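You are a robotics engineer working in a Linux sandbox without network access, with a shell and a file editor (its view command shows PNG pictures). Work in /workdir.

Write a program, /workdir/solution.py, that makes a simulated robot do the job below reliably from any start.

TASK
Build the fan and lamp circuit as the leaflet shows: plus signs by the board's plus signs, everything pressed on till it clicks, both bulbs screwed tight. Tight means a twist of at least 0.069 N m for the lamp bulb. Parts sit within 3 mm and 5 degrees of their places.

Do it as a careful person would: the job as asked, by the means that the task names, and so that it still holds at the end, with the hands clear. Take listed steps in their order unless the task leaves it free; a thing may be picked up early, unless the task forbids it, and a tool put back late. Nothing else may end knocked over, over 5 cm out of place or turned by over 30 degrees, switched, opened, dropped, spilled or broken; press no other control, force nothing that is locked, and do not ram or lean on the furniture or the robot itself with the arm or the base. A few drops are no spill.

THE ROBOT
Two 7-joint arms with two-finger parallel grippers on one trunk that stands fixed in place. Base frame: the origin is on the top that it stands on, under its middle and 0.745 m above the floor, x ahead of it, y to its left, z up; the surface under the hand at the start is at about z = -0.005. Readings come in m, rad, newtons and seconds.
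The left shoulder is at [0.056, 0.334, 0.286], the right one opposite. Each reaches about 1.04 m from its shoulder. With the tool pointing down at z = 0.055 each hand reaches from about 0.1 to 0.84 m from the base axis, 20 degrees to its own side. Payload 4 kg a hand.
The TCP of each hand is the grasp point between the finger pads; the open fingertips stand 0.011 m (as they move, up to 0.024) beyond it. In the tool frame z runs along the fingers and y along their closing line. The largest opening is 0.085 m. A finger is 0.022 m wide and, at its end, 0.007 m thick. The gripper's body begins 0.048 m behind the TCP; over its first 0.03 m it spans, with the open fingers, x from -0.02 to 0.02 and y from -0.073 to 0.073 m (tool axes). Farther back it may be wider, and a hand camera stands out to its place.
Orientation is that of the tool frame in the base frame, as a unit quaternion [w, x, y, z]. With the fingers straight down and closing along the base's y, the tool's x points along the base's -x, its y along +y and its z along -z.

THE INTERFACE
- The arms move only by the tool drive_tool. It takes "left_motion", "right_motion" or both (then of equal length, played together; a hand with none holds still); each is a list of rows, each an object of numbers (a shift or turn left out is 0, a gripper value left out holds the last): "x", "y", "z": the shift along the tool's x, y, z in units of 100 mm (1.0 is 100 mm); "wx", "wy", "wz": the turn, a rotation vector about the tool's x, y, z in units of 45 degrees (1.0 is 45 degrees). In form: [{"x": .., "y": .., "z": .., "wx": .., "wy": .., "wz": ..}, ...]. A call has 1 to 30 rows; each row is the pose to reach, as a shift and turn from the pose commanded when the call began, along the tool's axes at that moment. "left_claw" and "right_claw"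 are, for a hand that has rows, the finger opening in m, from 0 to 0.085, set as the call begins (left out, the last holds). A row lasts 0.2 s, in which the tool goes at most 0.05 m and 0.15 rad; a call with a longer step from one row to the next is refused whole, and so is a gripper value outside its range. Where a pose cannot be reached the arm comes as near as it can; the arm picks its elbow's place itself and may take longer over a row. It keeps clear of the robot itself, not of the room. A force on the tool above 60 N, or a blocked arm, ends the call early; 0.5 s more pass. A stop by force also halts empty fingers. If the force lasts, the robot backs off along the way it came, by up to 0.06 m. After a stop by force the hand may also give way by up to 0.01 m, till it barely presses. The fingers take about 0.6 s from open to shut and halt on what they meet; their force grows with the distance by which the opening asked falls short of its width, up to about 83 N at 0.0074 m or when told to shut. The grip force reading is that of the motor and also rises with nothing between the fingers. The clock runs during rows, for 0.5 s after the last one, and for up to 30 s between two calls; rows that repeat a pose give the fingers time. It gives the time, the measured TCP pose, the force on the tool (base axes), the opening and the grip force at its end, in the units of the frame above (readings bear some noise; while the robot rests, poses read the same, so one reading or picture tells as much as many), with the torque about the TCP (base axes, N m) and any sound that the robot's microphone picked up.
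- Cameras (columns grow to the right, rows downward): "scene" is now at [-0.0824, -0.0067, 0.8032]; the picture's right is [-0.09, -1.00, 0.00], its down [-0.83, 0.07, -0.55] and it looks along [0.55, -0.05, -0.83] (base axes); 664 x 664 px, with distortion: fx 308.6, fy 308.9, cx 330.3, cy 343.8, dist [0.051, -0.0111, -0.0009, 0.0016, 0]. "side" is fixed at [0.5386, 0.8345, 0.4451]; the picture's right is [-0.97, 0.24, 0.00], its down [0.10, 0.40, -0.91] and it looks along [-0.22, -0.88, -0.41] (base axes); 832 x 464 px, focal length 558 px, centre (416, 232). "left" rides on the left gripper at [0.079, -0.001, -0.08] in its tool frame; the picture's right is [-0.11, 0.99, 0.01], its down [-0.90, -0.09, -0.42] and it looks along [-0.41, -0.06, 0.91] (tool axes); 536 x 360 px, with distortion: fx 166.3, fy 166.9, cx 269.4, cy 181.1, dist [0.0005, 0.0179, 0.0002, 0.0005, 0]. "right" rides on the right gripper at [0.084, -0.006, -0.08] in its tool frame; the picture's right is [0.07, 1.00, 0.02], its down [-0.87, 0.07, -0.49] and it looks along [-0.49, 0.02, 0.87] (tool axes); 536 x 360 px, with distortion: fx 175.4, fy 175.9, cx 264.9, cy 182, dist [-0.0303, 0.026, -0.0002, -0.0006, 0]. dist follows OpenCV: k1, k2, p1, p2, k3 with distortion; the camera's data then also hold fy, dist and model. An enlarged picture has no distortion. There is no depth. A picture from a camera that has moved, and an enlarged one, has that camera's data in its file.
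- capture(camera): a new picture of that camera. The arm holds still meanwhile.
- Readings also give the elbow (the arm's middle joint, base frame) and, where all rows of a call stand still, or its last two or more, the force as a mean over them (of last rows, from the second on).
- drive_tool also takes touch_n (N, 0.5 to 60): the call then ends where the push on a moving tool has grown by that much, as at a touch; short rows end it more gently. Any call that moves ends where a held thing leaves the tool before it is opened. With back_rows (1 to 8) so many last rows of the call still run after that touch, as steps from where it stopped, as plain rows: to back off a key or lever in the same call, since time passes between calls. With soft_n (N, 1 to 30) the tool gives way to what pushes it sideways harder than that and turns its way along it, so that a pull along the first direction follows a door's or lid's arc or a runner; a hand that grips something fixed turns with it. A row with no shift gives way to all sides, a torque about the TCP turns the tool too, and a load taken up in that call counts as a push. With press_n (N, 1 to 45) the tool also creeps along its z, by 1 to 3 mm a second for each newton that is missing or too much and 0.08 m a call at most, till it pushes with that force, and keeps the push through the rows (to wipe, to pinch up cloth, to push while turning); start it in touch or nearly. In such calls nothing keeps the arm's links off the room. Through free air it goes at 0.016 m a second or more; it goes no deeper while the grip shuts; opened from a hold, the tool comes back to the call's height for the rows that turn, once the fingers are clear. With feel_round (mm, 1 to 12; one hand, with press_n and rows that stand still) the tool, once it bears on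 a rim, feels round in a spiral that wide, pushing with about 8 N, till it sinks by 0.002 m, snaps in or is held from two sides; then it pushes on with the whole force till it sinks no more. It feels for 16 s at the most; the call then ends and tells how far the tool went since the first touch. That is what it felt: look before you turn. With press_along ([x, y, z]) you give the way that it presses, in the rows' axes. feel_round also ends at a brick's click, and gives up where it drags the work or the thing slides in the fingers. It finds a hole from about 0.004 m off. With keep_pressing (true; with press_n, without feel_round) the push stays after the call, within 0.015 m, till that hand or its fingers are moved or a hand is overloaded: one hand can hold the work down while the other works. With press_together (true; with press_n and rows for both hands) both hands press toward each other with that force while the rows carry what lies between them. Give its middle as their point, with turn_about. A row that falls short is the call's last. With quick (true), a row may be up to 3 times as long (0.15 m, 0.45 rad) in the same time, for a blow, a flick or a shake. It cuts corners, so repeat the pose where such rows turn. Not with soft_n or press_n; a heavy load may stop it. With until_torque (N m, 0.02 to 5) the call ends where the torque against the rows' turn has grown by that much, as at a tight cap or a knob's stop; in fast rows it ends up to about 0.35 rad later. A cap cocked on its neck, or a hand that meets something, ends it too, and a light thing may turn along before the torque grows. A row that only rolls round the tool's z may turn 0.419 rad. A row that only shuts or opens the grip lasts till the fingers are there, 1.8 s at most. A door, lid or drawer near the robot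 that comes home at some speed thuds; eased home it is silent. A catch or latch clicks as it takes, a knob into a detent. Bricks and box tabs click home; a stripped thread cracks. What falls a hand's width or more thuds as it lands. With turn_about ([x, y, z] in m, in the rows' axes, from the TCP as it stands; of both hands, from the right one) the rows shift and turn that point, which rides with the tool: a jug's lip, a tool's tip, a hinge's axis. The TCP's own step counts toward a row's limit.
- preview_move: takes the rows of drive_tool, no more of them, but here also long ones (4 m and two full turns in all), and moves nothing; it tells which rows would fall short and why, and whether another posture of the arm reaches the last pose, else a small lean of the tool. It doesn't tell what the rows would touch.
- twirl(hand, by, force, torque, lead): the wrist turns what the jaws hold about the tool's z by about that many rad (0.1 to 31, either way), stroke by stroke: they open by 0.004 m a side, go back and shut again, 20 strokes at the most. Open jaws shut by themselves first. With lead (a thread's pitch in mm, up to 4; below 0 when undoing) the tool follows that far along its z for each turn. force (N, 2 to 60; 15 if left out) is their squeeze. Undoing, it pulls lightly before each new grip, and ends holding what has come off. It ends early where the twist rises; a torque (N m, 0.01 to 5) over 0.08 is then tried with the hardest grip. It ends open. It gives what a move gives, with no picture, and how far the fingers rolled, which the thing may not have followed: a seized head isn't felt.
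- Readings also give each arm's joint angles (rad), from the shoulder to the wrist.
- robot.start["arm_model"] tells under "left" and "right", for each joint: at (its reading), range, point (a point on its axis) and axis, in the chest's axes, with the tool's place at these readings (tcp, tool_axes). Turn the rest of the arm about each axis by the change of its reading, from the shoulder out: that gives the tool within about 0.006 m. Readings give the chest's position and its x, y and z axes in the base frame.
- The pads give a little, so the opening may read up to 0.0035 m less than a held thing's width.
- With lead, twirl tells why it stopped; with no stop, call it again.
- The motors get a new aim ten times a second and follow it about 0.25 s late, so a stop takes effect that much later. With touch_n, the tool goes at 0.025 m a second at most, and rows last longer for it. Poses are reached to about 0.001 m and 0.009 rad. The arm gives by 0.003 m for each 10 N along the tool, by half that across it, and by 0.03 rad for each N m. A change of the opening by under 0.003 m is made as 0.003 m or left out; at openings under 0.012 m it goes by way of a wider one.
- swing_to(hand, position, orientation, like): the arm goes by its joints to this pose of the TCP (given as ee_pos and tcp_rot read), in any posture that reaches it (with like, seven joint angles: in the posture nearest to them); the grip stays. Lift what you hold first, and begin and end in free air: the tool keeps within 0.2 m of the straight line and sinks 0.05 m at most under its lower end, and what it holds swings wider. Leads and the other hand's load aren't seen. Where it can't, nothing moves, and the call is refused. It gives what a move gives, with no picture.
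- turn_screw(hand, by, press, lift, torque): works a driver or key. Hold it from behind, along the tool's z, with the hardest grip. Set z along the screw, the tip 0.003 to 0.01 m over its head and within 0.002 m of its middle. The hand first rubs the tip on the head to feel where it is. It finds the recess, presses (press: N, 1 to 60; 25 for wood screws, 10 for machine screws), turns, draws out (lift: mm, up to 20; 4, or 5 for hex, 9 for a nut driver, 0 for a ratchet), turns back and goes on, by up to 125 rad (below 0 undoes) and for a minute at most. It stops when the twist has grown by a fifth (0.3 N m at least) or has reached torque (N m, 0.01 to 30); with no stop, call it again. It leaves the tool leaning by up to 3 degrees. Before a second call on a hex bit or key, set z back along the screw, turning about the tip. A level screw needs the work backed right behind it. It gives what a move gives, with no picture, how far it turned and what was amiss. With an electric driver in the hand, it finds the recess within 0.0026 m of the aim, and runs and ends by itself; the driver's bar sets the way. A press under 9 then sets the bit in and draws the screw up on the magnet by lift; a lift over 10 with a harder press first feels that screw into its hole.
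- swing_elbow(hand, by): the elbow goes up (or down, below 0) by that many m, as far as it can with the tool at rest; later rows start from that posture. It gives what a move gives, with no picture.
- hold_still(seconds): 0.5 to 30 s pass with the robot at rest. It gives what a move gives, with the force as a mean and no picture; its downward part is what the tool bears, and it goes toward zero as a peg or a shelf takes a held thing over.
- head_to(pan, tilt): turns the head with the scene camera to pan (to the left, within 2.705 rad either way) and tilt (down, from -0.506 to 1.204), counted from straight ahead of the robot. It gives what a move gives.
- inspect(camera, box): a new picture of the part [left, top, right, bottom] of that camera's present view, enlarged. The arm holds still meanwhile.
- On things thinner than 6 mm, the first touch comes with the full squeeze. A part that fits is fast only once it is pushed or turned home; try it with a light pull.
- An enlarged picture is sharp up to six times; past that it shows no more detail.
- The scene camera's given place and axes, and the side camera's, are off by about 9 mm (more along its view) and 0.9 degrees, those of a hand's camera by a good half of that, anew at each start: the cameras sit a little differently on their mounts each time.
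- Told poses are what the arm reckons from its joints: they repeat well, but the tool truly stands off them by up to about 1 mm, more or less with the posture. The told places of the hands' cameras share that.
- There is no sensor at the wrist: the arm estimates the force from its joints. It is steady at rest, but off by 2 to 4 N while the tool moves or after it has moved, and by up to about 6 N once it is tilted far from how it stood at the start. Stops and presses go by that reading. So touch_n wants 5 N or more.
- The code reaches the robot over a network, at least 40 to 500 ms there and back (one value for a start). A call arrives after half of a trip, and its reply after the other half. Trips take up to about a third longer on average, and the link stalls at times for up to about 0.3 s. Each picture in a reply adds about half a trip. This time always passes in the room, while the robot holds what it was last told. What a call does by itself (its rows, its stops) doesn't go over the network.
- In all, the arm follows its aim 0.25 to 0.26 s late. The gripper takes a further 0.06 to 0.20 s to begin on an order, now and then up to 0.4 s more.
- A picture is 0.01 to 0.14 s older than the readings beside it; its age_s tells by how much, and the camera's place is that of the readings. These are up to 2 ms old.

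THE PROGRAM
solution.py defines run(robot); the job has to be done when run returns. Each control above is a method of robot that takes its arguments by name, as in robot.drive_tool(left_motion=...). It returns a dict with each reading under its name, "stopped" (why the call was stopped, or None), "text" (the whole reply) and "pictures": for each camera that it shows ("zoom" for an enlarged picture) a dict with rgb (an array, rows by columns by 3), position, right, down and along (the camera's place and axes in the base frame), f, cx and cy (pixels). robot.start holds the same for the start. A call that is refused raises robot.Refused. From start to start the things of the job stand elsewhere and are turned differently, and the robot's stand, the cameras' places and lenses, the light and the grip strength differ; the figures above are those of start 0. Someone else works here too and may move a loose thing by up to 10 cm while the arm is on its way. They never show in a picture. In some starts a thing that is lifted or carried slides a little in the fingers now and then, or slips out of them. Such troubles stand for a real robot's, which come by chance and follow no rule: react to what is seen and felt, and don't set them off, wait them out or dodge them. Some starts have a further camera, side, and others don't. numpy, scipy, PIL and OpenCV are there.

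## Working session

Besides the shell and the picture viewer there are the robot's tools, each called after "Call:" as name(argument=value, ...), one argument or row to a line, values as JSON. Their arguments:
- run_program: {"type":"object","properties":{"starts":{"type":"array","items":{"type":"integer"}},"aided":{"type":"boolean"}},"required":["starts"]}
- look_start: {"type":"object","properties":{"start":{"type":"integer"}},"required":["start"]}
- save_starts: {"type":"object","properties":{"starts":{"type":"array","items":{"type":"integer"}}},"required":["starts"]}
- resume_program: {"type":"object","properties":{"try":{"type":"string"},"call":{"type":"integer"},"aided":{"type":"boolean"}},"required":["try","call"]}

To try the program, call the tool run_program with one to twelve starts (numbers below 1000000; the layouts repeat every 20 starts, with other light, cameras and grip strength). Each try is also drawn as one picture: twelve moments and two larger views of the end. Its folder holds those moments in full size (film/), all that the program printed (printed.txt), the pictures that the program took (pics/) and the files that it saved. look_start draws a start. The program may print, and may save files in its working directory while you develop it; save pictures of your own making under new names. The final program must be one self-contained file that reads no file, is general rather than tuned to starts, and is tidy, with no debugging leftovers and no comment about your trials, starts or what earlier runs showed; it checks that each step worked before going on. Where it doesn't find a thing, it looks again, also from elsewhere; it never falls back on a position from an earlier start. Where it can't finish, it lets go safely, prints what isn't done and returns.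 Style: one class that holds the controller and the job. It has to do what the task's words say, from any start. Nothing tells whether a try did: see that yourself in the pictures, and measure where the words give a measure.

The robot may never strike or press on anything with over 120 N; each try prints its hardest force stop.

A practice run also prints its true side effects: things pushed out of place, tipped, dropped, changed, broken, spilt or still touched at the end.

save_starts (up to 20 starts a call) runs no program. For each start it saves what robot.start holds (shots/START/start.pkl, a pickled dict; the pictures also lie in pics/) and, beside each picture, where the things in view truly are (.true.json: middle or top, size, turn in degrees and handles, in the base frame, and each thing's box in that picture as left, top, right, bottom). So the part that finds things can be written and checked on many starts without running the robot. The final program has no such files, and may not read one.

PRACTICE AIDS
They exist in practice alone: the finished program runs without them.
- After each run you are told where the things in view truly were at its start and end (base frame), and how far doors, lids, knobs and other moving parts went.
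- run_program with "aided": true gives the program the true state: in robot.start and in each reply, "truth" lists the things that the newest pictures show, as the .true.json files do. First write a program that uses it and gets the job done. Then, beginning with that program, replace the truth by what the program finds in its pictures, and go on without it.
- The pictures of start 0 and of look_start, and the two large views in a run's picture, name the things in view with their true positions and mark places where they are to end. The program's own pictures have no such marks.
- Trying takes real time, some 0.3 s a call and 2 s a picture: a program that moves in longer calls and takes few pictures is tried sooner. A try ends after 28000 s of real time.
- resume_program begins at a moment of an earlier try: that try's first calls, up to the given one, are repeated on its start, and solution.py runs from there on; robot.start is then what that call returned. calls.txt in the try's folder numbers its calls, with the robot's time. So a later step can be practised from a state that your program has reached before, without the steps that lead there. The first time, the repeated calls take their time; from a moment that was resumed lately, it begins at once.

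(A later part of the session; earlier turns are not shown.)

Call:
run_program(
  starts=[241,242,243,244,245,246,247,248,249,250,251,252],
)

```text
start 241: the program ran to its end; ended at 1524 s after 661 calls; force stops 0; side effects: none; picture: runs/036_start241/film.png
truly, at the start (base frame, m): bridge block middle [0.452, 0.039, 0.003], turned 178.0 degrees; bridge block middle [0.245, 0.166, 0.003], turned -168.0 degrees; bridge block middle [0.083, -0.246, 0.003], turned 24.0 degrees; fuse block middle [0.423, -0.396, 0.006], turned -92.0 degrees; diode block middle [0.364, 0.077, 0.006], turned 120.0 degrees; resistor block middle [0.185, -0.028, 0.006], turned 16.0 degrees; resistor block middle [0.36, 0.296, 0.006], turned 126.0 degrees; capacitor block middle [0.308, -0.399, 0.006], turned 147.0 degrees; buzzer block middle [0.099, -0.48, 0.008], turned -126.0 degrees; lamp block middle [0.172, -0.432, 0.008], turned 123.0 degrees; lamp block middle [0.337, -0.513, 0.008], turned 65.0 degrees; motor block middle [0.165, -0.356, 0.006], turned 22.0 degrees; lamp bulb middle [0.518, -0.428, 0.005], turned 143.0 degrees; lamp bulb middle [0.508, 0.15, 0.005], turned 95.0 degrees; fan middle [0.128, 0.117, 0.008], turned -88.0 degrees; power pack middle [0.406, 0.182, 0.01], turned -80.0 degrees
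truly, at the end (base frame, m): bridge block middle [0.419, -0.124, 0.018], turned 88.0 degrees; bridge block middle [0.259, -0.177, 0.018], turned 88.0 degrees; bridge block middle [0.415, -0.238, 0.018], turned 88.0 degrees; fuse block middle [0.421, -0.061, 0.021], turned -92.0 degrees; diode block middle [0.262, -0.056, 0.021], turned -92.0 degrees; resistor block middle [0.31, -0.091, 0.021], turned -92.0 degrees; resistor block middle [0.309, -0.147, 0.021], turned -92.0 degrees; capacitor block middle [0.305, -0.264, 0.026], turned 89.0 degrees; buzzer block middle [0.366, -0.265, 0.023], turned -92.0 degrees; lamp block middle [0.371, -0.093, 0.023], turned -92.0 degrees; lamp block middle [0.369, -0.149, 0.023], turned 88.0 degrees; motor block middle [0.337, -0.208, 0.036], turned -92.0 degrees; lamp bulb middle [0.371, -0.093, 0.042], turned -38.0 degrees; lamp bulb middle [0.369, -0.149, 0.042], turned -40.0 degrees; fan middle [0.337, -0.214, 0.065], turned -91.0 degrees; power pack middle [0.343, -0.023, 0.025], turned -92.0 degrees
bridge: the arm can't swing that way; trying again
bridge: the arm can't swing that way; trying again
bridge: the arm can't swing that way; trying again
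resistor: stopped (right hand): the held thing left the tool; the commanded pose is now the measured one; trying again
The circuit is built.

start 242: the program ran to its end; ended at 1261 s after 575 calls; force stops 0; side effects: none; picture: runs/036_start242/film.png
truly, at the start (base frame, m): bridge block middle [0.361, 0.348, 0.005], turned 53.0 degrees; bridge block middle [0.409, -0.483, 0.005], turned 59.0 degrees; bridge block middle [0.517, 0.245, 0.005], turned 67.0 degrees; fuse block middle [0.097, -0.083, 0.007], turned 42.0 degrees; diode block middle [0.136, 0.25, 0.008], turned -15.0 degrees; resistor block middle [0.436, -0.333, 0.008], turned -167.0 degrees; resistor block middle [0.177, 0.06, 0.008], turned 61.0 degrees; capacitor block middle [0.331, -0.373, 0.008], turned 146.0 degrees; buzzer block middle [0.323, -0.29, 0.01], turned -84.0 degrees; lamp block middle [0.649, -0.293, 0.009], turned -97.0 degrees; lamp block middle [0.211, 0.157, 0.009], turned 32.0 degrees; motor block middle [0.004, 0.222, 0.008], turned -36.0 degrees; lamp bulb middle [0.485, -0.223, 0.007], turned 114.0 degrees; lamp bulb middle [0.35, 0.282, 0.007], turned -96.0 degrees; fan middle [0.161, -0.166, 0.009], turned -9.0 degrees; power pack middle [0.342, 0.203, 0.012], turned -124.0 degrees
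truly, at the end (base frame, m): bridge block middle [0.275, -0.074, 0.02], turned -88.0 degrees; bridge block middle [0.44, -0.124, 0.02], turned 92.0 degrees; bridge block middle [0.434, -0.008, 0.02], turned 93.0 degrees; fuse block middle [0.431, 0.057, 0.023], turned 93.0 degrees; diode block middle [0.269, 0.049, 0.023], turned -88.0 degrees; resistor block middle [0.324, -0.04, 0.023], turned -87.0 degrees; resistor block middle [0.321, 0.017, 0.023], turned 93.0 degrees; capacitor block middle [0.329, -0.159, 0.029], turned 92.0 degrees; buzzer block middle [0.391, -0.156, 0.025], turned -88.0 degrees; lamp block middle [0.383, 0.02, 0.025], turned 93.0 degrees; lamp block middle [0.386, -0.037, 0.025], turned -87.0 degrees; motor block middle [0.358, -0.1, 0.039], turned -87.0 degrees; lamp bulb middle [0.383, 0.02, 0.044], turned 3.0 degrees; lamp bulb middle [0.386, -0.037, 0.044], turned 64.0 degrees; fan middle [0.363, -0.097, 0.068], turned 33.0 degrees; power pack middle [0.349, 0.089, 0.027], turned -87.0 degrees
The circuit is built.

start 243: the program ran to its end; ended at 1393 s after 593 calls; force stops 0; side effects: none; picture: runs/036_start243/film.png
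truly, at the start (base frame, m): bridge block middle [0.434, 0.376, 0.007], turned -74.0 degrees; bridge block middle [0.256, -0.143, 0.007], turned 66.0 degrees; bridge block middle [0.175, 0.138, 0.007], turned 103.0 degrees; diode block middle [0.16, 0.02, 0.01], turned 161.0 degrees; resistor block middle [0.492, 0.291, 0.01], turned -45.0 degrees; resistor block middle [0.552, -0.269, 0.01], turned 116.0 degrees; buzzer block middle [0.336, -0.236, 0.012], turned 17.0 degrees; lamp block middle [0.425, 0.279, 0.011], turned 17.0 degrees; lamp block middle [0.289, 0.381, 0.011], turned -67.0 degrees; motor block middle [0.576, 0.384, 0.01], turned 108.0 degrees; lamp bulb middle [0.581, -0.317, 0.009], turned -109.0 degrees; lamp bulb middle [0.298, 0.281, 0.009], turned -144.0 degrees; fan middle [0.434, -0.243, 0.011], turned 15.0 degrees; power pack middle [0.367, -0.153, 0.014], turned 40.0 degrees; leaflet middle [0.613, 0.013, 0.133], turned -95.0 degrees; tennis ball middle [0.315, 0.505, 0.036], turned 84.0 degrees
truly, at the end (base frame, m): bridge block middle [0.455, 0.085, 0.02], turned -96.0 degrees; bridge block middle [0.444, -0.017, 0.02], turned 83.0 degrees; bridge block middle [0.307, 0.048, 0.02], turned 85.0 degrees; fuse block middle [0.46, 0.142, 0.023], turned 84.0 degrees; diode block middle [0.318, 0.156, 0.023], turned -95.0 degrees; resistor block middle [0.359, 0.122, 0.023], turned -96.0 degrees; resistor block middle [0.354, 0.072, 0.023], turned -96.0 degrees; capacitor block middle [0.343, -0.033, 0.028], turned 84.0 degrees; buzzer block middle [0.398, -0.038, 0.025], turned 84.0 degrees; lamp block middle [0.413, 0.117, 0.025], turned 84.0 degrees; lamp block middle [0.408, 0.066, 0.025], turned -95.0 degrees; motor block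 middle [0.376, 0.015, 0.037], turned 84.0 degrees; lamp bulb middle [0.413, 0.117, 0.042], turned 8.0 degrees; lamp bulb middle [0.408, 0.066, 0.042], turned 128.0 degrees; fan middle [0.38, 0.017, 0.063], turned 24.0 degrees; power pack middle [0.392, 0.181, 0.027], turned -96.0 degrees
bridge: stopped in row 6 (right hand): the held thing left the tool; the commanded pose is now the measured one; trying again
fuse: the other arm is in the way; trying again
red bulb: the other arm is in the way; trying again
red bulb: the other arm is in the way; trying again
The circuit is built.

start 244: the program ran to its end; ended at 1321 s after 598 calls; force stops 0; side effects: none; picture: runs/036_start244/film.png
truly, at the start (base frame, m): bridge block middle [0.361, -0.346, -0.002], turned -22.0 degrees; bridge block middle [0.321, -0.473, -0.002], turned 97.0 degrees; bridge block middle [0.101, 0.027, -0.002], turned -153.0 degrees; fuse block middle [0.25, 0.217, 0.001], turned 98.0 degrees; diode block middle [0.445, -0.287, 0.001], turned 101.0 degrees; resistor block middle [0.249, 0.129, 0.001], turned -74.0 degrees; resistor block middle [0.292, 0.283, 0.001], turned 105.0 degrees; capacitor block middle [0.612, -0.316, 0.001], turned -37.0 degrees; buzzer block middle [0.155, -0.146, 0.003], turned -140.0 degrees; lamp block middle [0.142, -0.244, 0.003], turned -76.0 degrees; lamp block middle [0.398, 0.099, 0.003], turned -153.0 degrees; motor block middle [0.613, -0.411, 0.001], turned -47.0 degrees; lamp bulb middle [0.519, -0.412, 0.0], turned -115.0 degrees; lamp bulb middle [0.369, 0.199, 0.0], turned -163.0 degrees; fan middle [0.183, -0.486, 0.003], turned 113.0 degrees; power pack middle [0.151, -0.02, 0.005], turned 9.0 degrees
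truly, at the end (base frame, m): bridge block middle [0.423, -0.085, 0.012], turned -84.0 degrees; bridge block middle [0.435, -0.194, 0.012], turned 97.0 degrees; bridge block middle [0.278, -0.157, 0.013], turned -84.0 degrees; fuse block middle [0.417, -0.024, 0.015], turned 97.0 degrees; diode block middle [0.265, -0.041, 0.016], turned -84.0 degrees; resistor block middle [0.315, -0.068, 0.016], turned -84.0 degrees; resistor block middle [0.321, -0.121, 0.016], turned 96.0 degrees; capacitor block middle [0.334, -0.233, 0.021], turned 96.0 degrees; buzzer block middle [0.392, -0.227, 0.018], turned -84.0 degrees; lamp block middle [0.373, -0.061, 0.017], turned -84.0 degrees; lamp block middle [0.379, -0.115, 0.017], turned -84.0 degrees; motor block middle [0.357, -0.176, 0.031], turned -84.0 degrees; lamp bulb middle [0.373, -0.061, 0.036], turned 6.0 degrees; lamp bulb middle [0.379, -0.115, 0.036], turned 35.0 degrees; fan middle [0.352, -0.174, 0.059], turned 157.0 degrees; power pack middle [0.337, 0.001, 0.02], turned -83.0 degrees
The circuit is built.

start 245: the program ran to its end; ended at 1427 s after 592 calls; force stops 0; side effects: none; picture: runs/036_start245/film.png
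truly, at the start (base frame, m): bridge block middle [0.174, -0.133, 0.005], turned 87.0 degrees; bridge block middle [0.226, 0.035, 0.005], turned -91.0 degrees; bridge block middle [0.461, 0.21, 0.005], turned -144.0 degrees; fuse block middle [0.203, -0.392, 0.007], turned 44.0 degrees; diode block middle [0.286, 0.169, 0.008], turned 148.0 degrees; resistor block middle [0.163, -0.045, 0.008], turned -71.0 degrees; resistor block middle [0.163, -0.322, 0.008], turned -56.0 degrees; capacitor block middle [0.214, -0.221, 0.008], turned -167.0 degrees; buzzer block middle [0.361, -0.43, 0.01], turned -143.0 degrees; lamp block middle [0.309, 0.072, 0.009], turned 146.0 degrees; lamp block middle [0.428, -0.579, 0.009], turned 11.0 degrees; motor block middle [0.505, -0.215, 0.008], turned 101.0 degrees; lamp bulb middle [0.292, -0.37, 0.007], turned -43.0 degrees; lamp bulb middle [0.433, 0.095, 0.007], turned -122.0 degrees; fan middle [0.313, -0.538, 0.009], turned 176.0 degrees; power pack middle [0.538, 0.012, 0.012], turned -24.0 degrees
truly, at the end (base frame, m): bridge block middle [0.445, -0.147, 0.019], turned 90.0 degrees; bridge block middle [0.444, -0.257, 0.019], turned -91.0 degrees; bridge block middle [0.291, -0.201, 0.019], turned 89.0 degrees; fuse block middle [0.446, -0.086, 0.022], turned 89.0 degrees; diode block middle [0.292, -0.084, 0.022], turned -91.0 degrees; resistor block middle [0.339, -0.117, 0.022], turned -91.0 degrees; resistor block middle [0.339, -0.171, 0.022], turned -91.0 degrees; capacitor block middle [0.337, -0.284, 0.027], turned 90.0 degrees; buzzer block middle [0.396, -0.285, 0.024], turned -91.0 degrees; lamp block middle [0.398, -0.118, 0.024], turned 90.0 degrees; lamp block middle [0.397, -0.172, 0.024], turned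 89.0 degrees; motor block middle [0.367, -0.23, 0.037], turned 90.0 degrees; lamp bulb middle [0.398, -0.118, 0.043], turned -170.0 degrees; lamp bulb middle [0.397, -0.172, 0.043], turned 99.0 degrees; fan middle [0.367, -0.235, 0.065], turned -91.0 degrees; power pack middle [0.37, -0.051, 0.026], turned -91.0 degrees
The circuit is built.

start 246: the program ran to its end; ended at 1318 s after 575 calls; force stops 0; side effects: none; picture: runs/036_start246/film.png
truly, at the start (base frame, m): bridge block middle [0.346, -0.311, 0.0], turned 119.0 degrees; bridge block middle [0.259, -0.271, 0.0], turned 133.0 degrees; bridge block middle [0.282, -0.372, 0.0], turned -29.0 degrees; fuse block middle [0.511, -0.428, 0.002], turned 113.0 degrees; diode block middle [0.181, 0.261, 0.003], turned 91.0 degrees; resistor block middle [-0.011, 0.231, 0.003], turned -164.0 degrees; resistor block middle [0.445, 0.325, 0.003], turned -122.0 degrees; capacitor block middle [0.326, 0.29, 0.003], turned 108.0 degrees; buzzer block middle [-0.051, -0.226, 0.005], turned -86.0 degrees; lamp block middle [0.082, -0.201, 0.004], turned 170.0 degrees; lamp block middle [0.451, 0.442, 0.004], turned -3.0 degrees; motor block middle [0.538, 0.302, 0.003], turned 122.0 degrees; lamp bulb middle [0.379, -0.2, 0.002], turned 160.0 degrees; lamp bulb middle [0.34, 0.363, 0.002], turned -139.0 degrees; fan middle [0.069, -0.117, 0.004], turned -98.0 degrees; power pack middle [0.343, 0.198, 0.007], turned 54.0 degrees
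truly, at the end (base frame, m): bridge block middle [0.366, -0.084, 0.014], turned 84.0 degrees; bridge block middle [0.377, 0.024, 0.014], turned 84.0 degrees; bridge block middle [0.221, -0.016, 0.014], turned 84.0 degrees; fuse block middle [0.382, 0.084, 0.017], turned -96.0 degrees; diode block middle [0.232, 0.099, 0.017], turned -96.0 degrees; resistor block middle [0.27, 0.009, 0.017], turned 84.0 degrees; resistor block middle [0.276, 0.063, 0.017], turned -95.0 degrees; capacitor block middle [0.259, -0.101, 0.022], turned 84.0 degrees; buzzer block middle [0.316, -0.107, 0.019], turned -96.0 degrees; lamp block middle [0.333, 0.057, 0.018], turned -96.0 degrees; lamp block middle [0.328, 0.004, 0.018], turned -96.0 degrees; motor block middle [0.293, -0.051, 0.032], turned 84.0 degrees; lamp bulb middle [0.333, 0.057, 0.037], turned -84.0 degrees; lamp bulb middle [0.328, 0.004, 0.037], turned 126.0 degrees; fan middle [0.293, -0.057, 0.059], turned -96.0 degrees; power pack middle [0.311, 0.125, 0.021], turned -96.0 degrees
buzzer: the other arm is in the way; trying again
The circuit is built.

start 247: the program ran to its end; ended at 1459 s after 610 calls; force stops 0; side effects: none; picture: runs/036_start247/film.png
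truly, at the start (base frame, m): bridge block middle [0.124, 0.215, 0.004], turned 83.0 degrees; bridge block middle [0.249, 0.124, 0.004], turned -105.0 degrees; bridge block middle [0.442, 0.232, 0.004], turned 108.0 degrees; fuse block middle [0.357, 0.282, 0.006], turned -78.0 degrees; diode block middle [0.36, -0.295, 0.007], turned -58.0 degrees; resistor block middle [0.221, 0.223, 0.007], turned -20.0 degrees; resistor block middle [0.22, -0.065, 0.007], turned -83.0 degrees; capacitor block middle [0.113, -0.075, 0.007], turned 113.0 degrees; buzzer block middle [0.239, 0.315, 0.009], turned 139.0 degrees; lamp block middle [0.283, -0.247, 0.008], turned -61.0 degrees; lamp block middle [0.469, -0.235, 0.008], turned -144.0 degrees; motor block middle [0.473, 0.431, 0.007], turned -163.0 degrees; lamp bulb middle [0.266, -0.15, 0.006], turned -61.0 degrees; lamp bulb middle [0.53, 0.319, 0.006], turned 69.0 degrees; fan middle [0.457, -0.334, 0.008], turned 44.0 degrees; power pack middle [0.148, -0.303, 0.011], turned 29.0 degrees
truly, at the end (base frame, m): bridge block middle [0.299, -0.015, 0.017], turned -88.0 degrees; bridge block middle [0.446, -0.062, 0.017], turned 92.0 degrees; bridge block middle [0.443, 0.042, 0.018], turned 92.0 degrees; fuse block middle [0.44, 0.101, 0.02], turned -88.0 degrees; diode block middle [0.295, 0.096, 0.02], turned -88.0 degrees; resistor block middle [0.343, 0.015, 0.02], turned -88.0 degrees; resistor block middle [0.341, 0.067, 0.02], turned -88.0 degrees; capacitor block middle [0.347, -0.092, 0.025], turned 91.0 degrees; buzzer block middle [0.402, -0.09, 0.022], turned 92.0 degrees; lamp block middle [0.396, 0.069, 0.022], turned -88.0 degrees; lamp block middle [0.398, 0.017, 0.022], turned -88.0 degrees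; motor block middle [0.372, -0.039, 0.035], turned 92.0 degrees; lamp bulb middle [0.396, 0.069, 0.04], turned 151.0 degrees; lamp bulb middle [0.398, 0.017, 0.04], turned -28.0 degrees; fan middle [0.377, -0.036, 0.061], turned 32.0 degrees; power pack middle [0.366, 0.131, 0.024], turned -88.0 degrees
capacitor: stopped (left hand): the held thing left the tool; the commanded pose is now the measured one; trying again
The circuit is built.

start 248: the program ran to its end; ended at 1267 s after 565 calls; force stops 0; side effects: none; picture: runs/036_start248/film.png
truly, at the start (base frame, m): bridge block middle [0.257, 0.227, 0.005], turned 179.0 degrees; bridge block middle [0.199, -0.26, 0.005], turned 98.0 degrees; bridge block middle [0.108, 0.097, 0.005], turned -178.0 degrees; fuse block middle [0.14, -0.234, 0.008], turned -56.0 degrees; diode block middle [0.398, -0.342, 0.008], turned 85.0 degrees; resistor block middle [0.417, -0.289, 0.008], turned 65.0 degrees; resistor block middle [0.352, 0.327, 0.008], turned -71.0 degrees; capacitor block middle [0.172, -0.17, 0.009], turned 45.0 degrees; buzzer block middle [0.558, 0.318, 0.011], turned 146.0 degrees; lamp block middle [0.381, -0.438, 0.01], turned -69.0 degrees; lamp block middle [0.176, 0.251, 0.01], turned -33.0 degrees; motor block middle [0.283, -0.366, 0.009], turned 180.0 degrees; lamp bulb middle [0.482, -0.352, 0.007], turned -83.0 degrees; lamp bulb middle [0.426, 0.336, 0.007], turned 107.0 degrees; fan middle [0.388, 0.214, 0.01], turned -87.0 degrees; power pack middle [0.493, 0.253, 0.013], turned 89.0 degrees
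truly, at the end (base frame, m): bridge block middle [0.465, 0.008, 0.02], turned 84.0 degrees; bridge block middle [0.453, -0.109, 0.021], turned 84.0 degrees; bridge block middle [0.296, -0.034, 0.021], turned 84.0 degrees; fuse block middle [0.472, 0.073, 0.024], turned 84.0 degrees; diode block middle [0.309, 0.091, 0.024], turned -96.0 degrees; resistor block middle [0.35, -0.007, 0.024], turned 84.0 degrees; resistor block middle [0.356, 0.051, 0.024], turned -96.0 degrees; capacitor block middle [0.337, -0.127, 0.029], turned 84.0 degrees; buzzer block middle [0.399, -0.134, 0.026], turned 84.0 degrees; lamp block middle [0.418, 0.044, 0.026], turned 84.0 degrees; lamp block middle [0.412, -0.013, 0.026], turned -96.0 degrees; motor block middle [0.374, -0.073, 0.04], turned 84.0 degrees; lamp bulb middle [0.418, 0.044, 0.046], turned 7.0 degrees; lamp bulb middle [0.412, -0.013, 0.046], turned -24.0 degrees; fan middle [0.373, -0.079, 0.07], turned -96.0 degrees; power pack middle [0.394, 0.119, 0.028], turned -96.0 degrees
The circuit is built.

start 249: the program ran to its end; ended at 1258 s after 582 calls; force stops 0; side effects: none; picture: runs/036_start249/film.png
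truly, at the start (base frame, m): bridge block middle [0.151, -0.154, 0.0], turned 109.0 degrees; bridge block middle [0.174, 0.166, 0.0], turned 91.0 degrees; bridge block middle [0.069, 0.112, 0.0], turned -51.0 degrees; fuse block middle [0.109, -0.211, 0.003], turned -69.0 degrees; diode block middle [0.298, -0.403, 0.003], turned -67.0 degrees; resistor block middle [0.352, 0.229, 0.003], turned -143.0 degrees; resistor block middle [0.222, 0.083, 0.003], turned 69.0 degrees; capacitor block middle [0.489, 0.361, 0.003], turned -23.0 degrees; buzzer block middle [0.133, 0.012, 0.005], turned -150.0 degrees; lamp block middle [0.439, 0.243, 0.005], turned 140.0 degrees; lamp block middle [0.288, -0.336, 0.005], turned -6.0 degrees; motor block middle [0.431, -0.283, 0.003], turned 122.0 degrees; lamp bulb middle [0.487, -0.419, 0.002], turned 134.0 degrees; lamp bulb middle [0.337, 0.333, 0.002], turned 57.0 degrees; fan middle [0.32, -0.266, 0.005], turned 152.0 degrees; power pack middle [0.599, -0.333, 0.007], turned -16.0 degrees
truly, at the end (base frame, m): bridge block middle [0.433, -0.037, 0.014], turned 96.0 degrees; bridge block middle [0.445, -0.139, 0.014], turned 96.0 degrees; bridge block middle [0.297, -0.104, 0.014], turned -84.0 degrees; fuse block middle [0.427, 0.02, 0.016], turned 96.0 degrees; diode block middle [0.285, 0.005, 0.017], turned -84.0 degrees; resistor block middle [0.338, -0.071, 0.017], turned 96.0 degrees; resistor block middle [0.332, -0.021, 0.017], turned 96.0 degrees; capacitor block middle [0.349, -0.176, 0.021], turned 96.0 degrees; buzzer block middle [0.403, -0.17, 0.019], turned 96.0 degrees; lamp block middle [0.386, -0.015, 0.018], turned 96.0 degrees; lamp block middle [0.392, -0.065, 0.018], turned -84.0 degrees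; motor block middle [0.371, -0.123, 0.031], turned 96.0 degrees; lamp bulb middle [0.386, -0.015, 0.036], turned 81.0 degrees; lamp bulb middle [0.392, -0.065, 0.036], turned -159.0 degrees; fan middle [0.366, -0.121, 0.057], turned 156.0 degrees; power pack middle [0.353, 0.044, 0.02], turned -84.0 degrees
The circuit is built.

start 250: the program ran to its end; ended at 1490 s after 616 calls; force stops 0; side effects: none; picture: runs/036_start250/film.png
truly, at the start (base frame, m): bridge block middle [0.544, 0.297, 0.004], turned 179.0 degrees; bridge block middle [0.352, -0.292, 0.004], turned 44.0 degrees; bridge block middle [0.442, -0.338, 0.004], turned 106.0 degrees; fuse block middle [0.198, 0.214, 0.006], turned 180.0 degrees; diode block middle [0.438, -0.444, 0.007], turned 1.0 degrees; resistor block middle [0.223, -0.072, 0.007], turned -84.0 degrees; resistor block middle [0.467, -0.515, 0.007], turned -65.0 degrees; capacitor block middle [0.294, -0.277, 0.007], turned -72.0 degrees; buzzer block middle [0.277, -0.398, 0.009], turned -108.0 degrees; lamp block middle [0.378, 0.202, 0.008], turned 126.0 degrees; lamp block middle [0.167, 0.163, 0.008], turned -59.0 degrees; motor block middle [0.251, 0.163, 0.007], turned -52.0 degrees; lamp bulb middle [0.509, -0.333, 0.006], turned 143.0 degrees; lamp bulb middle [0.436, 0.302, 0.006], turned 162.0 degrees; fan middle [0.527, -0.27, 0.008], turned 14.0 degrees; power pack middle [0.322, 0.305, 0.011], turned 3.0 degrees
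truly, at the end (base frame, m): bridge block middle [0.303, -0.119, 0.018], turned 95.0 degrees; bridge block middle [0.454, -0.05, 0.018], turned 95.0 degrees; bridge block middle [0.463, -0.161, 0.018], turned 95.0 degrees; fuse block middle [0.449, 0.013, 0.021], turned -86.0 degrees; diode block middle [0.293, 0.0, 0.021], turned -85.0 degrees; resistor block middle [0.344, -0.029, 0.021], turned -85.0 degrees; resistor block middle [0.348, -0.084, 0.021], turned -85.0 degrees; capacitor block middle [0.358, -0.199, 0.026], turned 95.0 degrees; buzzer block middle [0.417, -0.194, 0.023], turned -86.0 degrees; lamp block middle [0.403, -0.024, 0.023], turned 95.0 degrees; lamp block middle [0.408, -0.079, 0.023], turned -86.0 degrees; motor block middle [0.383, -0.141, 0.037], turned -85.0 degrees; lamp bulb middle [0.403, -0.024, 0.042], turned -163.0 degrees; lamp bulb middle [0.408, -0.079, 0.042], turned 176.0 degrees; fan middle [0.388, -0.138, 0.065], turned 34.0 degrees; power pack middle [0.368, 0.041, 0.026], turned -85.0 degrees
power pack: stopped in row 6 (right hand): the held thing left the tool; the commanded pose is now the measured one; trying again
The circuit is built.

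start 251: the program ran to its end; ended at 1453 s after 599 calls; force stops 0; side effects: none; picture: runs/036_start251/film.png
truly, at the start (base frame, m): bridge block middle [0.148, -0.298, 0.007], turned 52.0 degrees; bridge block middle [0.029, -0.429, 0.007], turned 160.0 degrees; bridge block middle [0.162, -0.142, 0.007], turned 166.0 degrees; fuse block middle [0.247, -0.683, 0.01], turned 56.0 degrees; diode block middle [0.137, -0.007, 0.01], turned 50.0 degrees; resistor block middle [0.05, -0.193, 0.01], turned -43.0 degrees; resistor block middle [0.316, -0.581, 0.01], turned 17.0 degrees; capacitor block middle [0.128, -0.424, 0.01], turned -15.0 degrees; buzzer block middle [0.203, -0.272, 0.012], turned -2.0 degrees; lamp block middle [0.254, -0.047, 0.012], turned -114.0 degrees; lamp block middle [0.122, -0.211, 0.012], turned -56.0 degrees; motor block middle [0.102, -0.586, 0.01], turned 40.0 degrees; lamp bulb middle [0.387, -0.619, 0.009], turned -10.0 degrees; lamp bulb middle [0.498, -0.029, 0.009], turned 178.0 degrees; fan middle [0.389, -0.102, 0.012], turned -121.0 degrees; power pack middle [0.411, -0.713, 0.014], turned -67.0 degrees
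truly, at the end (base frame, m): bridge block middle [0.408, -0.343, 0.022], turned 86.0 degrees; bridge block middle [0.401, -0.461, 0.022], turned 86.0 degrees; bridge block middle [0.24, -0.392, 0.022], turned -94.0 degrees; fuse block middle [0.412, -0.277, 0.025], turned -94.0 degrees; diode block middle [0.248, -0.266, 0.025], turned -94.0 degrees; resistor block middle [0.297, -0.304, 0.025], turned 86.0 degrees; resistor block middle [0.293, -0.363, 0.025], turned 86.0 degrees; capacitor block middle [0.285, -0.484, 0.031], turned 86.0 degrees; buzzer block middle [0.348, -0.488, 0.028], turned -94.0 degrees; lamp block middle [0.359, -0.308, 0.027], turned -94.0 degrees; lamp block middle [0.356, -0.367, 0.027], turned -94.0 degrees; motor block middle [0.32, -0.427, 0.042], turned 86.0 degrees; lamp bulb middle [0.359, -0.308, 0.047], turned 144.0 degrees; lamp bulb middle [0.356, -0.367, 0.047], turned 57.0 degrees; fan middle [0.315, -0.424, 0.072], turned 146.0 degrees; power pack middle [0.332, -0.235, 0.03], turned -94.0 degrees
red lamp: it no longer lies as it did; trying again
The circuit is built.

start 252: the program ran to its end; ended at 1415 s after 633 calls; force stops 0; side effects: none; picture: runs/036_start252/film.png
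truly, at the start (base frame, m): bridge block middle [0.321, -0.282, 0.007], turned -166.0 degrees; bridge block middle [0.422, 0.255, 0.007], turned -149.0 degrees; bridge block middle [0.513, -0.336, 0.007], turned 29.0 degrees; fuse block middle [0.292, 0.227, 0.01], turned 105.0 degrees; diode block middle [0.175, 0.004, 0.01], turned -73.0 degrees; resistor block middle [0.359, -0.504, 0.01], turned -6.0 degrees; resistor block middle [0.167, -0.156, 0.01], turned 58.0 degrees; capacitor block middle [0.051, 0.225, 0.01], turned 154.0 degrees; buzzer block middle [0.088, 0.065, 0.012], turned 168.0 degrees; lamp block middle [0.619, 0.209, 0.012], turned 36.0 degrees; lamp block middle [0.175, -0.385, 0.012], turned 39.0 degrees; motor block middle [0.32, -0.374, 0.01], turned 174.0 degrees; lamp bulb middle [0.418, -0.421, 0.009], turned -91.0 degrees; lamp bulb middle [0.539, 0.243, 0.009], turned -93.0 degrees; fan middle [0.482, 0.198, 0.012], turned 37.0 degrees; power pack middle [0.45, -0.275, 0.015], turned 52.0 degrees
truly, at the end (base frame, m): bridge block middle [0.452, -0.046, 0.022], turned -89.0 degrees; bridge block middle [0.289, -0.108, 0.022], turned 91.0 degrees; bridge block middle [0.454, -0.163, 0.022], turned 91.0 degrees; fuse block middle [0.45, 0.02, 0.025], turned 91.0 degrees; diode block middle [0.287, 0.016, 0.026], turned -89.0 degrees; resistor block middle [0.339, -0.075, 0.026], turned 91.0 degrees; resistor block middle [0.338, -0.017, 0.026], turned 91.0 degrees; capacitor block middle [0.342, -0.195, 0.031], turned 91.0 degrees; buzzer block middle [0.404, -0.194, 0.028], turned 91.0 degrees; lamp block middle [0.4, -0.016, 0.027], turned -89.0 degrees; lamp block middle [0.401, -0.074, 0.027], turned 91.0 degrees; motor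 block middle [0.372, -0.137, 0.041], turned -89.0 degrees; lamp bulb middle [0.4, -0.016, 0.047], turned 133.0 degrees; lamp bulb middle [0.401, -0.074, 0.047], turned 139.0 degrees; fan middle [0.377, -0.134, 0.071], turned 32.0 degrees; power pack middle [0.368, 0.055, 0.03], turned -89.0 degrees
capacitor: stopped (right hand): the held thing left the tool; the commanded pose is now the measured one; trying again
The circuit is built.
```

```bash
cd /workdir && cmp solution.py final_036.py && echo same && python3 -m py_compile solution.py && wc -l solution.py && grep -n "open(\|np.load\|pickle\|imread\|imwrite\|truth" solution.py | head -20; grep -n "^class \|^def " solution.py | head -60
```

```text
same
2021 solution.py
33:def pose_of(rotation, position):
39:def shift(vector):
43:def turn(vector):
47:def turn_about(pose, vector):
52:def nudge(step):
57:def rotation_vector(pose):
61:def apply(pose, points):
65:def unit(vectors):
69:def heading(vector):
73:def first(items):
77:def shortfall(value, wanted):
82:def box_gap(points, pose, half):
88:def rod(start, end, radius, count):
93:def carried(tools, balls):
98:def ball_gap(points, balls):
105:def balls_apart(balls, others):
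128:def make_arm(model, chest):
145:def forward(arm, angles):
163:def converge(arm, angles, tool, rounds=3):
177:def ball_joint_angles(frames):
185:def elbow_bend(arm, tools):
192:def in_reach(arm, tools):
197:def limit_room(arm, angles):
201:def postures(arm, tool):
225:def crook(angles):
230:def swing_cost(start, goal):
235:def joint_line(start, goal, step=0.05):
239:def shortest_path(nodes, joins):
256:def one_swing(line, tools):
265:def arm_points(places, tools):
272:def fingertip(opening):
277:def gripper_balls(opening, camera):
294:def camera_pose(shot):
299:def project(view, points):
306:def rays(view, pixels):
311:def on_level(view, pixels, height):
317:def in_picture(view, pixels, border=1):
321:def sample(image, pixels, outside=None):
328:def log_colours(view):
332:def level_grid(low, high, height, cell):
338:def paint_hull(image, view, points, value=1):
352:def paint_balls(image, view, balls):
360:def peaks(profiles):
395:def slot_frame(name, scale=1.0):
402:def board_marks():
421:def board_corners(board, margin=0.0):
426:def spot_board(view):
455:def find_marks(view, board, reach, outlines):
482:def fit_board(view, board, reaches, level=False):
509:def level_board(view, board):
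516:def sight_board(view, board):
526:def calibrate(sightings, board, mounts):
563:def seen_colours(view, points):
568:def read_palette(views, board):
577:def warmth(view):
584:def find_walls(views, board, room):
613:def leaflet_corners(leaflet):
619:def find_leaflet(views, board, table):
640:def leaflet_gap(leaflet, points):
648:def room_gap(room, points):
```

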